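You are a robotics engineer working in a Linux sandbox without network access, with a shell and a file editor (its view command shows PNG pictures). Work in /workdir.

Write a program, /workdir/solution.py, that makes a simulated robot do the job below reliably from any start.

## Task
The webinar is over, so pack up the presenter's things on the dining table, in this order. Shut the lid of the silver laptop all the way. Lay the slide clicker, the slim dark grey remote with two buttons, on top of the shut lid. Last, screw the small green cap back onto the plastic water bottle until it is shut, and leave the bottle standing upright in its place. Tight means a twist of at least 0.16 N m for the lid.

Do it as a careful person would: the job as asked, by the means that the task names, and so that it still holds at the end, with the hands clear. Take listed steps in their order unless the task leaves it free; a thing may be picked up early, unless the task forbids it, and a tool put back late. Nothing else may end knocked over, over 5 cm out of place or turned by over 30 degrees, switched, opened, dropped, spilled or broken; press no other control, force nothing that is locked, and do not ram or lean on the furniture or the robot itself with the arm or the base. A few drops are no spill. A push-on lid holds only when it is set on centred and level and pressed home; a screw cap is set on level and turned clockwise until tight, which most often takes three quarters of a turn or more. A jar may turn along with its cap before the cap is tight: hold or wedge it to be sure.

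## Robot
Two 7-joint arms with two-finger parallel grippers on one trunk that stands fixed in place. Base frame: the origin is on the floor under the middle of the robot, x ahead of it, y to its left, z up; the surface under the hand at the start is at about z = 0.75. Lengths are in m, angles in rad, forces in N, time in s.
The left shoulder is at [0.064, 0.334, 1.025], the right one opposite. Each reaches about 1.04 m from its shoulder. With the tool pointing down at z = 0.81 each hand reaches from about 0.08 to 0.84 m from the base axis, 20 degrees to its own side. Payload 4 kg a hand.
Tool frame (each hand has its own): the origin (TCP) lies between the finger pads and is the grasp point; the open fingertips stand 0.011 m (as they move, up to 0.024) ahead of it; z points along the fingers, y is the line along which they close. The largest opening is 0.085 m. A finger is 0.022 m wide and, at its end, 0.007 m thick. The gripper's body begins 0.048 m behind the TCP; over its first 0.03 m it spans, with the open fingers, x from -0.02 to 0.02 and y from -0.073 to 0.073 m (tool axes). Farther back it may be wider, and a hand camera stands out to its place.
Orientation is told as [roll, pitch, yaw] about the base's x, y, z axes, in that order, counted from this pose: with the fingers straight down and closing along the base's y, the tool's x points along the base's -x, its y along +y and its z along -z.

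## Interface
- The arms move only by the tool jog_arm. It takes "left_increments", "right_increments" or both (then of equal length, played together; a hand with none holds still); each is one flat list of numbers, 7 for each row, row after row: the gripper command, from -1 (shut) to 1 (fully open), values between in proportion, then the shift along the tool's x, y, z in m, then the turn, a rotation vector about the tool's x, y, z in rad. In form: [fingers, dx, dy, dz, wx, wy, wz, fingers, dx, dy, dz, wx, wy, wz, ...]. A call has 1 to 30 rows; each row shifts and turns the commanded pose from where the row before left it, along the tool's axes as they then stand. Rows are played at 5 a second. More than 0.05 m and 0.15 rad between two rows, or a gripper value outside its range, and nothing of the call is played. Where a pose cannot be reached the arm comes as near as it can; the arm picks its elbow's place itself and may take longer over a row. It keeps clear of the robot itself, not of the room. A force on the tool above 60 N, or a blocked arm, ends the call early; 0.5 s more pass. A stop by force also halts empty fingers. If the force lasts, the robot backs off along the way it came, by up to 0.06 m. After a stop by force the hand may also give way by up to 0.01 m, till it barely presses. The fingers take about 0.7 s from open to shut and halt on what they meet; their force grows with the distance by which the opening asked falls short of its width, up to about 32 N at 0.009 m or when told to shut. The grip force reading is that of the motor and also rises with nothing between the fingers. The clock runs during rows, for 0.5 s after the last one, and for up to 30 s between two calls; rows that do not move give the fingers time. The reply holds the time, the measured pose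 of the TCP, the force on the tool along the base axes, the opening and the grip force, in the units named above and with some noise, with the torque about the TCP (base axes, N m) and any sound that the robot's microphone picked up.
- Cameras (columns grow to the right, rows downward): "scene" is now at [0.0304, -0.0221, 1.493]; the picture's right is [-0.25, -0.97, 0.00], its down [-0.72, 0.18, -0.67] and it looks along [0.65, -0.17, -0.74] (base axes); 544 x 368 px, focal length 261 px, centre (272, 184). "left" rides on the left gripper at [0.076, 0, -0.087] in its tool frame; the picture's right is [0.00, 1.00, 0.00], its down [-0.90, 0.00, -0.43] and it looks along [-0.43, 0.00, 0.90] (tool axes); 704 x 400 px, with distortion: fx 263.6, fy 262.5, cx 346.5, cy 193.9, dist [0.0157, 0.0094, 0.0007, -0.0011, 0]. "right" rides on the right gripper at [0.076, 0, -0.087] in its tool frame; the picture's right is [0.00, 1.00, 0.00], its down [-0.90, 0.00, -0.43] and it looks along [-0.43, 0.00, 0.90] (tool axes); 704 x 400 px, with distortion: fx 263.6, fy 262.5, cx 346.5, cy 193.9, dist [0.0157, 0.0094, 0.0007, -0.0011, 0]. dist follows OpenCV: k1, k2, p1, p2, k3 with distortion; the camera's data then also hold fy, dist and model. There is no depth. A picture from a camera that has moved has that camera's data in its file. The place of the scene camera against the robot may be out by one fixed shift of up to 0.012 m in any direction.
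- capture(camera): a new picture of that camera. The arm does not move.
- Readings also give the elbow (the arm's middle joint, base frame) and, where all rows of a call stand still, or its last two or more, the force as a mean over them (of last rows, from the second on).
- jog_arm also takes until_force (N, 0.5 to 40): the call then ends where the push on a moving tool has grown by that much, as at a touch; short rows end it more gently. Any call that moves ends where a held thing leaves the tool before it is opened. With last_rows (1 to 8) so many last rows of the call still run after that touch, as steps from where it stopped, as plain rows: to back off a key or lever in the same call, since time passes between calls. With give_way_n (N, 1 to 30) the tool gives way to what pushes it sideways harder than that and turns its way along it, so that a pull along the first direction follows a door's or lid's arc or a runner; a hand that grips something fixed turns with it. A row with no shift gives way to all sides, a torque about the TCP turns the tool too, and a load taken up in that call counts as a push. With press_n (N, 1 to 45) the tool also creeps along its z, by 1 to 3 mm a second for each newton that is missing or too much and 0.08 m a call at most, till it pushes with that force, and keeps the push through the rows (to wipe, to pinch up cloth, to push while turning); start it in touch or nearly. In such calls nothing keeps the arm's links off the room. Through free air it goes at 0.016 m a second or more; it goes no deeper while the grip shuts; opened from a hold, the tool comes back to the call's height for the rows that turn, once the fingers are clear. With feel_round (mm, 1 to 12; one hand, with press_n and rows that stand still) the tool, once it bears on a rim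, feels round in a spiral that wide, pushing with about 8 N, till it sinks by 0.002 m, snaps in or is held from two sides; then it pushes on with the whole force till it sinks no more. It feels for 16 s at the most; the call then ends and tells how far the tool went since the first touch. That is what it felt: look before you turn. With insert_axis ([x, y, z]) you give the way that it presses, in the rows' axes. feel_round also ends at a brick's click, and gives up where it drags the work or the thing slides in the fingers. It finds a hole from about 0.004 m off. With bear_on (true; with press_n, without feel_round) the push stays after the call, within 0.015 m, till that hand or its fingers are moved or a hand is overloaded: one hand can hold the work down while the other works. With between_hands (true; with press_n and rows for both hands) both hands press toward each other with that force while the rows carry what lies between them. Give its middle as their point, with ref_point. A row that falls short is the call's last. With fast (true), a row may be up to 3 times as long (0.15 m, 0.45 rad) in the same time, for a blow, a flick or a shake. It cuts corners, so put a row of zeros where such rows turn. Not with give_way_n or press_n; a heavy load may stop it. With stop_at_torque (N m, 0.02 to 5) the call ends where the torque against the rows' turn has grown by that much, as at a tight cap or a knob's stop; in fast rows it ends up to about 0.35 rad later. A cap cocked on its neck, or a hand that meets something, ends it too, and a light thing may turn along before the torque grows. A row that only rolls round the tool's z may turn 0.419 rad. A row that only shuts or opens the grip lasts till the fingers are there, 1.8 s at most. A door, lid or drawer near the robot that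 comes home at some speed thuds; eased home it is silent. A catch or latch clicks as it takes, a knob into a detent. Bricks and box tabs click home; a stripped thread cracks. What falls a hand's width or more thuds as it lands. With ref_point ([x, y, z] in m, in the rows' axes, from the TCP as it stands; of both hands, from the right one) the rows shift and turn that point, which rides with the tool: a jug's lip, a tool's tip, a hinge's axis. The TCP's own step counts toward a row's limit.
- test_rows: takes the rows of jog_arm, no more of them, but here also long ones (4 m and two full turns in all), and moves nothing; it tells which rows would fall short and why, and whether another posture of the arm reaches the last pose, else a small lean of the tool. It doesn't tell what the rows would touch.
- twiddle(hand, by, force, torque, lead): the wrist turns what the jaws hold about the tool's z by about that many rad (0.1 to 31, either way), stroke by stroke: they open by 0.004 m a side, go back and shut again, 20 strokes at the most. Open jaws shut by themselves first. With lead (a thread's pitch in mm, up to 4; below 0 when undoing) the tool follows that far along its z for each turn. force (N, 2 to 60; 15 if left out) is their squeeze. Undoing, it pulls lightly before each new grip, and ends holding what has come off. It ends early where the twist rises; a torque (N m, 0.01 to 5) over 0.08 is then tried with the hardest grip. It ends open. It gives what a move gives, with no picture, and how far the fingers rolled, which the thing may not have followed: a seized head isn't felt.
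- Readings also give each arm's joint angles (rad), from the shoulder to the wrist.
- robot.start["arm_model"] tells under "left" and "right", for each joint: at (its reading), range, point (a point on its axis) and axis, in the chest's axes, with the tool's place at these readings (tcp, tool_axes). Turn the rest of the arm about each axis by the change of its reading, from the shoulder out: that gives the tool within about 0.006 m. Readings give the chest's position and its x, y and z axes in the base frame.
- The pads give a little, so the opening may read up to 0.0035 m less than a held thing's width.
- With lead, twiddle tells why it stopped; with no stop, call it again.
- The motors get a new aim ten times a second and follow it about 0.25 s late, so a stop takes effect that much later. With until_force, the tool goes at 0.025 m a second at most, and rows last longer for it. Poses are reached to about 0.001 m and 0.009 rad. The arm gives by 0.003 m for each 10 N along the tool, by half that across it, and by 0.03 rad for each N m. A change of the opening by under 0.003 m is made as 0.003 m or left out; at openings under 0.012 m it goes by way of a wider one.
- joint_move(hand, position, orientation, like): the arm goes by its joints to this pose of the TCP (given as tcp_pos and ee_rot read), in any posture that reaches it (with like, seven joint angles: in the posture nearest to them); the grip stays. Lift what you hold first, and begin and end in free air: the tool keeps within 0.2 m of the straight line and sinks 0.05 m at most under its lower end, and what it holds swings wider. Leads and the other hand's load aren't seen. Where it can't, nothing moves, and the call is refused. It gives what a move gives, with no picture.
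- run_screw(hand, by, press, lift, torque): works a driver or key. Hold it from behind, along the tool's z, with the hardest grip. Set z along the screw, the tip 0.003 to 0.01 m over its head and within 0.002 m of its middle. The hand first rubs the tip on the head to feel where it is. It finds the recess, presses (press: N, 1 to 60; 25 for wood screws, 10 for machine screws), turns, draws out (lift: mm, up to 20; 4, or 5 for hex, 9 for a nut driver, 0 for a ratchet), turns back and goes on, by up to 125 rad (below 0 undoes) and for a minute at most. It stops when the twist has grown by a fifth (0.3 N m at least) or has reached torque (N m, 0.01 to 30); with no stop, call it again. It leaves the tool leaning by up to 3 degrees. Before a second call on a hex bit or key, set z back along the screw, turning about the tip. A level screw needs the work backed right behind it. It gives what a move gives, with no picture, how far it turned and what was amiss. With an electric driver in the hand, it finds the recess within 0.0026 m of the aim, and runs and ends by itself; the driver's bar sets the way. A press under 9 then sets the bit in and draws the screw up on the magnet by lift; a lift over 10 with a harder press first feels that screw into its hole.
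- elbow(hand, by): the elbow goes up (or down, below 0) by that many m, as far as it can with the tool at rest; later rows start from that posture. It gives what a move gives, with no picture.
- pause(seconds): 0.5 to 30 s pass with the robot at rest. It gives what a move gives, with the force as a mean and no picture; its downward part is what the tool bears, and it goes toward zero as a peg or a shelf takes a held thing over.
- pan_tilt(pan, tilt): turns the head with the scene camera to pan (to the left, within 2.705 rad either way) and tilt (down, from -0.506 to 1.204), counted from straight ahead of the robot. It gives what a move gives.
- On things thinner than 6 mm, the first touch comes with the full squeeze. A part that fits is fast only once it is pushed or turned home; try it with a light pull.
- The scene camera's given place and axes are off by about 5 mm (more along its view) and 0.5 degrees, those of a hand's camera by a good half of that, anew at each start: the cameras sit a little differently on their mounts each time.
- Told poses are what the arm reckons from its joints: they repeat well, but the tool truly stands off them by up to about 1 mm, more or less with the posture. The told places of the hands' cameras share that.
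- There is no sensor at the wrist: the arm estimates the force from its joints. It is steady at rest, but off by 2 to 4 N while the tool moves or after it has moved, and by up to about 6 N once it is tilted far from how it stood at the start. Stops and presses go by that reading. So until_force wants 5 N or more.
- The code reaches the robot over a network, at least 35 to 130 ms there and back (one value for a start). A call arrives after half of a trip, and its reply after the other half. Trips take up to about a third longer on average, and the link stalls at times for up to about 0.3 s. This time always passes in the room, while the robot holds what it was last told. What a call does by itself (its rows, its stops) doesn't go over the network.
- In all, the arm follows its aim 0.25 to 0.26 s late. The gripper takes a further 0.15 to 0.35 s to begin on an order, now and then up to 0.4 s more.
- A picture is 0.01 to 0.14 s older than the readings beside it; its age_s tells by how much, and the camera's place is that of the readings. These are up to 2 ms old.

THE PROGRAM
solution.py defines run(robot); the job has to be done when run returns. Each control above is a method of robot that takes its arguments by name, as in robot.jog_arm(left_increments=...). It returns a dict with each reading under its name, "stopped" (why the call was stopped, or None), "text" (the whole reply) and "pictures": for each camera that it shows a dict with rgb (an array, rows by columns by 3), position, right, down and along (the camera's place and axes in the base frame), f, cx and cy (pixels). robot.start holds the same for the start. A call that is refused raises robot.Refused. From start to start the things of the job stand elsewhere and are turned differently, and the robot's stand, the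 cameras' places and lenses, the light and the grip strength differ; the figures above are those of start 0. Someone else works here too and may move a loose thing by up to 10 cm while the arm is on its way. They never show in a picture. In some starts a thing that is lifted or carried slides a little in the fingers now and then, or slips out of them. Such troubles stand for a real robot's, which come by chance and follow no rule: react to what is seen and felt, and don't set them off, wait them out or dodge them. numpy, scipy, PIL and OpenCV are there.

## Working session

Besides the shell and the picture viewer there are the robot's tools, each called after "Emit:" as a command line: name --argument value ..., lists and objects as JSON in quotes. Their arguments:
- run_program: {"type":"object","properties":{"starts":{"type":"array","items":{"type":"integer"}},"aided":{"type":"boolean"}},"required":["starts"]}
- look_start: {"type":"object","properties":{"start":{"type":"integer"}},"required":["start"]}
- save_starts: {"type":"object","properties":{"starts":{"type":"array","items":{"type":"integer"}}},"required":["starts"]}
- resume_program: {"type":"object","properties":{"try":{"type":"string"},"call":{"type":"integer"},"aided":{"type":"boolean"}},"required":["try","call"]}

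Start 0 reads:
time_s: 0.0
left_tcp_pos: [0.3714, 0.0587, 1.2025]
left_ee_rot: [0.0, 0.0, -0.002]
left_contact_force: [0.0, 0.0, 0.0]
left_wrist_torque: [0.0, 0.0, 0.0]
left_finger_gap: 0.0851
left_gripper_force: 0.0
left_joint angles: [0.723, 0.262, 0.014, 1.049, -0.003, 1.831, 2.433]
left_elbow: [0.145, 0.2619, 1.4311]
right_tcp_pos: [0.3202, -0.1978, 1.1955]
right_ee_rot: [0.0, 0.0, 0.0]
right_contact_force: [0.0, 0.0, 0.0]
right_wrist_torque: [0.0, 0.0, 0.0]
right_finger_gap: 0.0851
right_gripper_force: 0.1
right_joint angles: [0.552, -0.042, 0.082, 1.422, 0.003, 1.763, 2.672]
right_elbow: [0.0479, -0.3441, 1.4452]
chest position: [0.0, -0.0001, 1.0249]
chest axes: [[1.0, 0.0, 0.0], [0.0, 1.0, 0.0], [0.0, 0.0, 1.0]]
head pan, tilt: [-0.25, 0.84]
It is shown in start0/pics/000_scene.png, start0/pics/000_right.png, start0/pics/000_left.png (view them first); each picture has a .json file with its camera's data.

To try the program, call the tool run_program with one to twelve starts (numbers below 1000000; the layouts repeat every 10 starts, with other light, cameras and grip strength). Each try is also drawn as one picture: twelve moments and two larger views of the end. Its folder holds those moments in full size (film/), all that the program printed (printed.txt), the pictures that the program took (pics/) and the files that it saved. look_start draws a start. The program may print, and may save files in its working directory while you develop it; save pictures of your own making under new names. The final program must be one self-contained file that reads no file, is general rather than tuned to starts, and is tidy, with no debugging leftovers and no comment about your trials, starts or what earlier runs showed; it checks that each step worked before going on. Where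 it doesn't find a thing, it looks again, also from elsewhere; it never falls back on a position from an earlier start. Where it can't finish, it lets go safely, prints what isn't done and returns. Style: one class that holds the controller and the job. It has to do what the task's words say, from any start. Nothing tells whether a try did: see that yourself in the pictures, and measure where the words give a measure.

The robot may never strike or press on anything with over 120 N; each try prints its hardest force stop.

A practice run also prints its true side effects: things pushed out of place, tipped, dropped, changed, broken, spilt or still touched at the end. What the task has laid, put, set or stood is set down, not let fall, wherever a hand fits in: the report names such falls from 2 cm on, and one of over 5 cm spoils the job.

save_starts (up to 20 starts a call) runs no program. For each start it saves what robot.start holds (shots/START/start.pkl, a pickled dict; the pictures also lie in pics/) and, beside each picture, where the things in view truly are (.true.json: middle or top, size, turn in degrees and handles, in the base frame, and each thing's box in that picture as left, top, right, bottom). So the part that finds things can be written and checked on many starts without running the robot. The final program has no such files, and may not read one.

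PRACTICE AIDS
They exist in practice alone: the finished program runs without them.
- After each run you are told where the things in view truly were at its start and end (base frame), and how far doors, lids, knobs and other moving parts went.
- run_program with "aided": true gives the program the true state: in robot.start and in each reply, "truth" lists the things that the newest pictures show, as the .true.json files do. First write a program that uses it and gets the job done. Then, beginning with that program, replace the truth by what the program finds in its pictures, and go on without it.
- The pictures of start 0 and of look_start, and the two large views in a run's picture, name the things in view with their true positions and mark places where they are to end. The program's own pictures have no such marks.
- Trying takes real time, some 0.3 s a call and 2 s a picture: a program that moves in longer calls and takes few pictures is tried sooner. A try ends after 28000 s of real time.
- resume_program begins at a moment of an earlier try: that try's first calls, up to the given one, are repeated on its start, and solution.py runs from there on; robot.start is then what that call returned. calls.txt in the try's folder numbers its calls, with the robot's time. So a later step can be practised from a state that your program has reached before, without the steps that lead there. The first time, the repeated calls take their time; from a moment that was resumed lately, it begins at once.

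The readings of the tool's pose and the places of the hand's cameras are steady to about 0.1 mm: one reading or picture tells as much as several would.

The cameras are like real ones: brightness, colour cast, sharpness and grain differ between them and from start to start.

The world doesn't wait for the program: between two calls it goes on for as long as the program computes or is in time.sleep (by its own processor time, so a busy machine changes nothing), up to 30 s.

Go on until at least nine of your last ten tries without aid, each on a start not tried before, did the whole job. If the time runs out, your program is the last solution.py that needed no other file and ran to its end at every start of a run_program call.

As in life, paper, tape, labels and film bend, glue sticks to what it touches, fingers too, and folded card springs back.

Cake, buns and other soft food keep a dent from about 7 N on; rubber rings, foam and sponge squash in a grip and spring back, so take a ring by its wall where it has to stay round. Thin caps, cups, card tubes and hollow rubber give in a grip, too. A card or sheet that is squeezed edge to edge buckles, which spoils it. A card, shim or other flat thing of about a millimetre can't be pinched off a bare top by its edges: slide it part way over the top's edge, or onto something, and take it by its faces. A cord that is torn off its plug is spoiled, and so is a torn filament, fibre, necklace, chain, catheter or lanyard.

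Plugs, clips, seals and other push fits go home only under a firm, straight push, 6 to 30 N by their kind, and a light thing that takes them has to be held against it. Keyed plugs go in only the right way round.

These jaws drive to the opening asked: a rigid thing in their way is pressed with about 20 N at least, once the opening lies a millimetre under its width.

```bash
cd /workdir; ls -laR . | head -50; nproc; free -g; python3 -c "import numpy, scipy, cv2, PIL; print(numpy.__version__, scipy.__version__, cv2.__version__, PIL.__version__)"; python3 --version; pip list 2>/dev/null
```

```text
.:
total 16
drwxr-xr-x  4 agent agent 4096 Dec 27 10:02 .
drwxr-xr-x 22 root  root  4096 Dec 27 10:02 ..
drwxr-xr-x  2 agent agent 4096 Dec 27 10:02 pics
drwxr-xr-x  3 agent agent 4096 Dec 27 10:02 start0

./pics:
total 8
drwxr-xr-x 2 agent agent 4096 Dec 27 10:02 .
drwxr-xr-x 4 agent agent 4096 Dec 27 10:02 ..

./start0:
total 12
drwxr-xr-x 3 agent agent 4096 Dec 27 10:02 .
drwxr-xr-x 4 agent agent 4096 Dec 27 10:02 ..
drwxr-xr-x 2 agent agent 4096 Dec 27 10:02 pics

./start0/pics:
total 1156
drwxr-xr-x 2 agent agent   4096 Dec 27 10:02 .
drwxr-xr-x 3 agent agent   4096 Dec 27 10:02 ..
-rw-r--r-- 1 agent agent    272 Jan  1  1970 000_left.json
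-rw-r--r-- 1 agent agent 454801 Jan  1  1970 000_left.png
-rw-r--r-- 1 agent agent    276 Jan  1  1970 000_right.json
-rw-r--r-- 1 agent agent 398437 Jan  1  1970 000_right.png
-rw-r--r-- 1 agent agent    199 Jan  1  1970 000_scene.json
-rw-r--r-- 1 agent agent 302788 Jan  1  1970 000_scene.png
2
               total        used        free      shared  buff/cache   available
Mem:               3           0           3           0           0           3
Swap:              0           0           0
2.3.5 1.16.1 4.12.0 12.3.0
Python 3.13.15
```

View /workdir/start0/pics/000_scene.png

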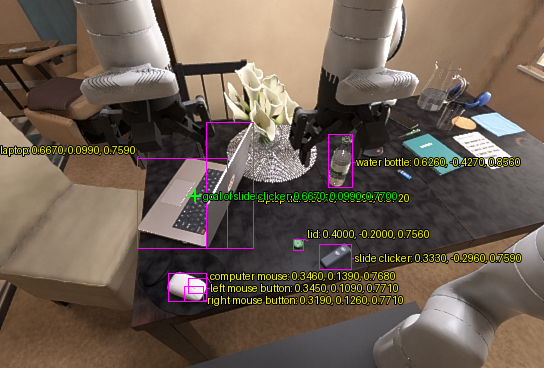

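View /workdir/start0/pics/000_right.png

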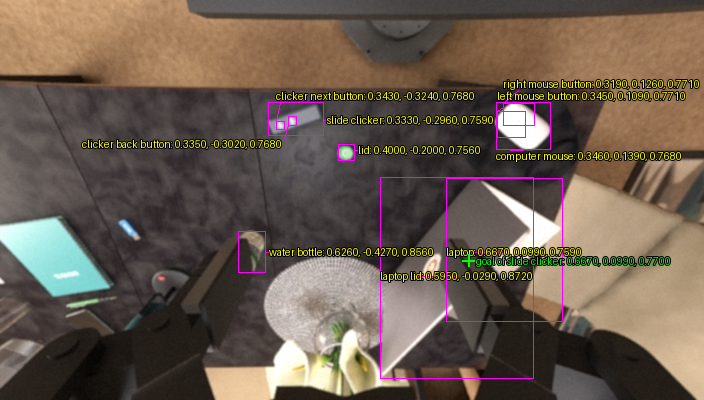

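View /workdir/start0/pics/000_left.png

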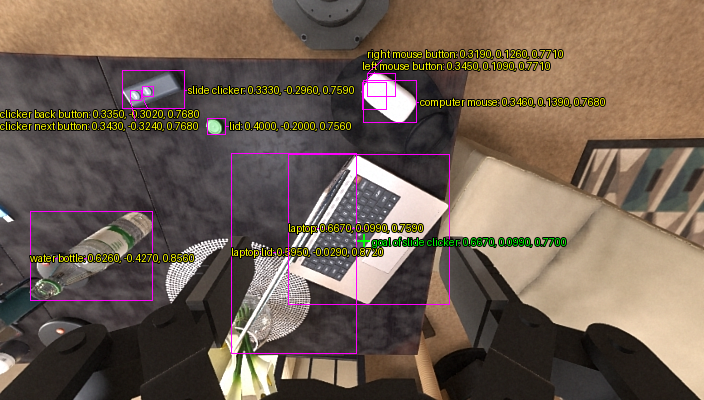

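Emit:
save_starts --starts '[0,1,2,3,4,5,6,7,8,9,10,11,12,13,14,15,16,17,18,19]'

```text
shots/0: start.pkl, pics/000_scene.true.json, pics/000_right.true.json, pics/000_left.true.json
shots/1: start.pkl, pics/000_scene.true.json, pics/000_right.true.json, pics/000_left.true.json
shots/2: start.pkl, pics/000_scene.true.json, pics/000_right.true.json, pics/000_left.true.json
shots/3: start.pkl, pics/000_scene.true.json, pics/000_right.true.json, pics/000_left.true.json
shots/4: start.pkl, pics/000_scene.true.json, pics/000_right.true.json, pics/000_left.true.json
shots/5: start.pkl, pics/000_scene.true.json, pics/000_right.true.json, pics/000_left.true.json
shots/6: start.pkl, pics/000_scene.true.json, pics/000_right.true.json, pics/000_left.true.json
shots/7: start.pkl, pics/000_scene.true.json, pics/000_right.true.json, pics/000_left.true.json
shots/8: start.pkl, pics/000_scene.true.json, pics/000_right.true.json, pics/000_left.true.json
shots/9: start.pkl, pics/000_scene.true.json, pics/000_right.true.json, pics/000_left.true.json
shots/10: start.pkl, pics/000_scene.true.json, pics/000_right.true.json, pics/000_left.true.json
shots/11: start.pkl, pics/000_scene.true.json, pics/000_right.true.json, pics/000_left.true.json
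shots/12: start.pkl, pics/000_scene.true.json, pics/000_right.true.json, pics/000_left.true.json
shots/13: start.pkl, pics/000_scene.true.json, pics/000_right.true.json, pics/000_left.true.json
shots/14: start.pkl, pics/000_scene.true.json, pics/000_right.true.json, pics/000_left.true.json
shots/15: start.pkl, pics/000_scene.true.json, pics/000_right.true.json, pics/000_left.true.json
shots/16: start.pkl, pics/000_scene.true.json, pics/000_right.true.json, pics/000_left.true.json
shots/17: start.pkl, pics/000_scene.true.json, pics/000_right.true.json, pics/000_left.true.json
shots/18: start.pkl, pics/000_scene.true.json, pics/000_right.true.json, pics/000_left.true.json
shots/19: start.pkl, pics/000_scene.true.json, pics/000_right.true.json, pics/000_left.true.json
```

```bash
cd /workdir; cat start0/pics/*.json; ls -R shots | head -40
```

```text
{"position": [0.2941, 0.0596, 1.2903], "right": [0.001, 1.0, -0.0007], "down": [0.902, -0.0006, 0.4317], "along": [0.4317, -0.0011, -0.902], "f": 263.6, "cx": 346.5, "cy": 193.9, "fy": 262.5, "dist": [0.0157, 0.0094, 0.0007, -0.0011, 0], "model": "radial", "age_s": 0.023}{"position": [0.2443, -0.1982, 1.2837], "right": [-0.0004, 1.0, -0.0002], "down": [0.9022, 0.0005, 0.4312], "along": [0.4312, -0.0001, -0.9022], "f": 263.6, "cx": 346.5, "cy": 193.9, "fy": 262.5, "dist": [0.0157, 0.0094, 0.0007, -0.0011, 0], "model": "radial", "age_s": 0.028}{"position": [0.0304, -0.0221, 1.493], "right": [-0.2475, -0.9689, 0.0], "down": [-0.7208, 0.1841, -0.6683], "along": [0.6475, -0.1654, -0.7439], "f": 260.6, "cx": 272.0, "cy": 184.0, "age_s": 0.046}shots:
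0
1
10
11
12
13
14
15
16
17
18
19
2
3
4
5
6
7
8
9

shots/0:
pics
start.pkl

shots/0/pics:
000_left.json
000_left.png
000_left.true.json
000_right.json
000_right.png
000_right.true.json
000_scene.json
000_scene.png
000_scene.true.json

shots/1:
pics
start.pkl
```

```bash
cd /workdir; cat shots/0/pics/000_scene.true.json; echo; python3 -c "
import pickle,numpy as np
np.set_printoptions(precision=4,suppress=True)
s=pickle.load(open('shots/0/start.pkl','rb'))
def show(d,i=0):
    for k,v in d.items():
        if isinstance(v,dict): print(' '*i+k); show(v,i+2)
        elif isinstance(v,np.ndarray) and v.size>20: print(' '*i+k,v.shape,v.dtype)
        else: print(' '*i+k,repr(v))
show(s)
"
```

```text
{"time_s": 0.0, "things": [{"name": "laptop lid", "centre": [0.595, -0.029, 0.872], "handles": [[0.583, -0.051, 0.995]], "moves": "turns", "axis": [0.87, -0.49, 0.0], "pivot": [0.61, -0.004, 0.764], "now": 101.5, "shut_open": [0.0, 105.0], "box": [206, 122, 253, 248]}, {"name": "slide clicker", "centre": [0.333, -0.296, 0.759], "size": [0.105, 0.034, 0.018], "yaw": -71.0, "tilt": 0, "foot_top_z": [0.75, 0.768], "box": [319, 244, 351, 269]}, {"name": "laptop", "centre": [0.667, 0.099, 0.759], "size": [0.352, 0.243, 0.016], "yaw": 151.0, "tilt": 0, "foot_top_z": [0.75, 0.767], "box": [137, 158, 227, 248]}, {"name": "water bottle", "centre": [0.626, -0.427, 0.856], "size": [0.064, 0.064, 0.213], "yaw": -165.0, "tilt": 0, "foot_top_z": [0.75, 0.963], "box": [328, 134, 352, 187]}, {"name": "left mouse button", "centre": [0.345, 0.109, 0.771], "handles": [[0.343, 0.111, 0.776]], "moves": "slides", "axis": [0.0, 0.0, -1.0], "now": -0.0, "shut_open": [0.0, 0.001], "box": [188, 278, 206, 293]}, {"name": "clicker back button", "centre": [0.335, -0.302, 0.768], "handles": [[0.335, -0.302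, 0.77]], "moves": "slides", "axis": [0.0, 0.0, -1.0], "now": -0.0, "shut_open": [0.0, 0.002]}, {"name": "right mouse button", "centre": [0.319, 0.126, 0.771], "handles": [[0.322, 0.125, 0.776]], "moves": "slides", "axis": [0.0, 0.0, -1.0], "now": -0.0, "shut_open": [0.0, 0.001], "box": [184, 286, 203, 301]}, {"name": "lid", "centre": [0.4, -0.2, 0.756], "size": [0.032, 0.032, 0.013], "yaw": 0.0, "tilt": 0, "foot_top_z": [0.75, 0.763], "box": [293, 239, 303, 250]}, {"name": "clicker next button", "centre": [0.343, -0.324, 0.768], "handles": [[0.343, -0.324, 0.77]], "moves": "slides", "axis": [0.0, 0.0, -1.0], "now": -0.0, "shut_open": [0.0, 0.002]}, {"name": "computer mouse", "centre": [0.346, 0.139, 0.768], "size": [0.058, 0.102, 0.027], "yaw": 146.0, "tilt": 0, "foot_top_z": [0.754, 0.781], "box": [168, 273, 206, 301]}]}
stopped None
text 'time_s: 0.0\nleft_tcp_pos: [0.3714, 0.0587, 1.2025]\nleft_ee_rot: [0.0, 0.0, -0.002]\nleft_contact_force: [0.0, 0.0, 0.0]\nleft_wrist_torque: [0.0, 0.0, 0.0]\nleft_finger_gap: 0.0851\nleft_gripper_force: 0.0\nleft_joint angles: [0.723, 0.262, 0.014, 1.049, -0.003, 1.831, 2.433]\nleft_elbow: [0.145, 0.2619, 1.4311]\nright_tcp_pos: [0.3202, -0.1978, 1.1955]\nright_ee_rot: [0.0, 0.0, 0.0]\nright_contact_force: [0.0, 0.0, 0.0]\nright_wrist_torque: [0.0, 0.0, 0.0]\nright_finger_gap: 0.0851\nright_gripper_force: 0.1\nright_joint angles: [0.552, -0.042, 0.082, 1.422, 0.003, 1.763, 2.672]\nright_elbow: [0.0479, -0.3441, 1.4452]\nchest position: [0.0, -0.0001, 1.0249]\nchest axes: [[1.0, 0.0, 0.0], [0.0, 1.0, 0.0], [0.0, 0.0, 1.0]]\nhead pan, tilt: [-0.25, 0.84]'
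time_s 0.0
left_tcp_pos [0.3714, 0.0587, 1.2025]
left_ee_rot [0.0, 0.0, -0.002]
left_contact_force [0.0, 0.0, 0.0]
left_wrist_torque [0.0, 0.0, 0.0]
left_finger_gap 0.0851
left_gripper_force 0.0
left_joint angles [0.723, 0.262, 0.014, 1.049, -0.003, 1.831, 2.433]
left_elbow [0.145, 0.2619, 1.4311]
right_tcp_pos [0.3202, -0.1978, 1.1955]
right_ee_rot [0.0, 0.0, 0.0]
right_contact_force [0.0, 0.0, 0.0]
right_wrist_torque [0.0, 0.0, 0.0]
right_finger_gap 0.0851
right_gripper_force 0.1
right_joint angles [0.552, -0.042, 0.082, 1.422, 0.003, 1.763, 2.672]
right_elbow [0.0479, -0.3441, 1.4452]
chest position [0.0, -0.0001, 1.0249]
chest axes [[1.0, 0.0, 0.0], [0.0, 1.0, 0.0], [0.0, 0.0, 1.0]]
head pan, tilt [-0.25, 0.84]
pictures
  scene
    position array([ 0.0304, -0.0221,  1.493 ])
    right array([-0.2475, -0.9689,  0.    ])
    down array([-0.7208,  0.1841, -0.6683])
    along array([ 0.6475, -0.1654, -0.7439])
    f 260.6
    cx 272.0
    cy 184.0
    age_s 0.046
    rgb (368, 544, 3) uint8
  right
    position array([ 0.2443, -0.1982,  1.2837])
    right array([-0.0004,  1.    , -0.0002])
    down array([0.9022, 0.0005, 0.4312])
    along array([ 0.4312, -0.0001, -0.9022])
    f 263.6
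    cx 346.5
    cy 193.9
    fy 262.5
    dist array([ 0.0157,  0.0094,  0.0007, -0.0011,  0.    ])
    model 'radial'
    age_s 0.028
    rgb (400, 704, 3) uint8
  left
    position array([0.2941, 0.0596, 1.2903])
    right array([ 0.001 ,  1.    , -0.0007])
    down array([ 0.902 , -0.0006,  0.4317])
    along array([ 0.4317, -0.0011, -0.902 ])
    f 263.6
    cx 346.5
    cy 193.9
    fy 262.5
    dist array([ 0.0157,  0.0094,  0.0007, -0.0011,  0.    ])
    model 'radial'
    age_s 0.023
    rgb (400, 704, 3) uint8
arm_model
  left
    at [0.72309, 0.26197, 0.01431, 1.04842, -0.00367, 1.83068, 2.43299]
    range [[-3.05433, 3.05433], [-2.19911, 2.19911], [-3.05433, 3.05433], [0.03491, 2.53073], [-3.05433, 3.05433], [-2.04204, 2.04204], [-3.05433, 3.05433]]
    point [[0.06, 0.33, -0.1284], [0.0636, 0.334, 0.0], [0.1086, 0.3027, 0.2032], [0.1453, 0.2618, 0.4064], [0.2939, 0.1257, 0.46], [0.3714, 0.0588, 0.4873], [0.3714, 0.0587, 0.3198]]
    axis [[0.0, 0.0, -1.0], [0.6617, 0.7498, 0.0], [0.1942, -0.1714, 0.9659], [0.6512, 0.7589, 0.0037], [0.7327, -0.63, 0.2574], [0.652, 0.7583, 0.0002], [0.0005, -0.0001, -1.0]]
    slides [False, False, False, False, False, False, False]
    tcp [0.3714, 0.0586, 0.1778]
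    tool_axes [[-1.0, 0.0016, -0.0005], [0.0016, 1.0, -0.0001], [0.0005, -0.0001, -1.0]]
  right
    at [0.55205, -0.04259, 0.08221, 1.42209, 0.00332, 1.76191, 2.6721]
    range [[-3.05433, 3.05433], [-2.19911, 2.19911], [-3.05433, 3.05433], [0.03491, 2.53073], [-3.05433, 3.05433], [-2.04204, 2.04204], [-3.05433, 3.05433]]
    point [[0.06, -0.33, -0.1284], [0.0628, -0.3346, 0.0], [0.0585, -0.3447, 0.2102], [0.048, -0.3437, 0.4204], [0.2276, -0.2455, 0.46], [0.3203, -0.1983, 0.4802], [0.3202, -0.1981, 0.3127]]
    axis [[0.0, 0.0, 1.0], [-0.5245, 0.8514, 0.0], [0.0363, 0.0223, -0.9991], [-0.4529, 0.8915, 0.0035], [-0.8756, -0.4441, -0.19], [-0.4524, 0.8918, 0.0002], [0.0001, -0.0002, 1.0]]
    slides [False, False, False, False, False, False, False]
    tcp [0.3202, -0.1981, 0.1707]
    tool_axes [[-1.0, 0.0001, 0.0001], [0.0001, 1.0, 0.0002], [-0.0001, 0.0002, -1.0]]
```

```bash
cd /workdir; mkdir -p v; python3 -c "
from PIL import Image, ImageDraw
for nm,r in (('a',range(0,6)),('b',range(6,12))):
    W=Image.new('RGB',(544*3,368*2))
    for j,i in enumerate(r):
        im=Image.open(f'shots/{i}/pics/000_scene.png'); ImageDraw.Draw(im).text((5,5),str(i),fill='red')
        W.paste(im,(544*(j%3),368*(j//3)))
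    W.save(f'v/scenes_{nm}.png')
"
```

```text
(no output)
```

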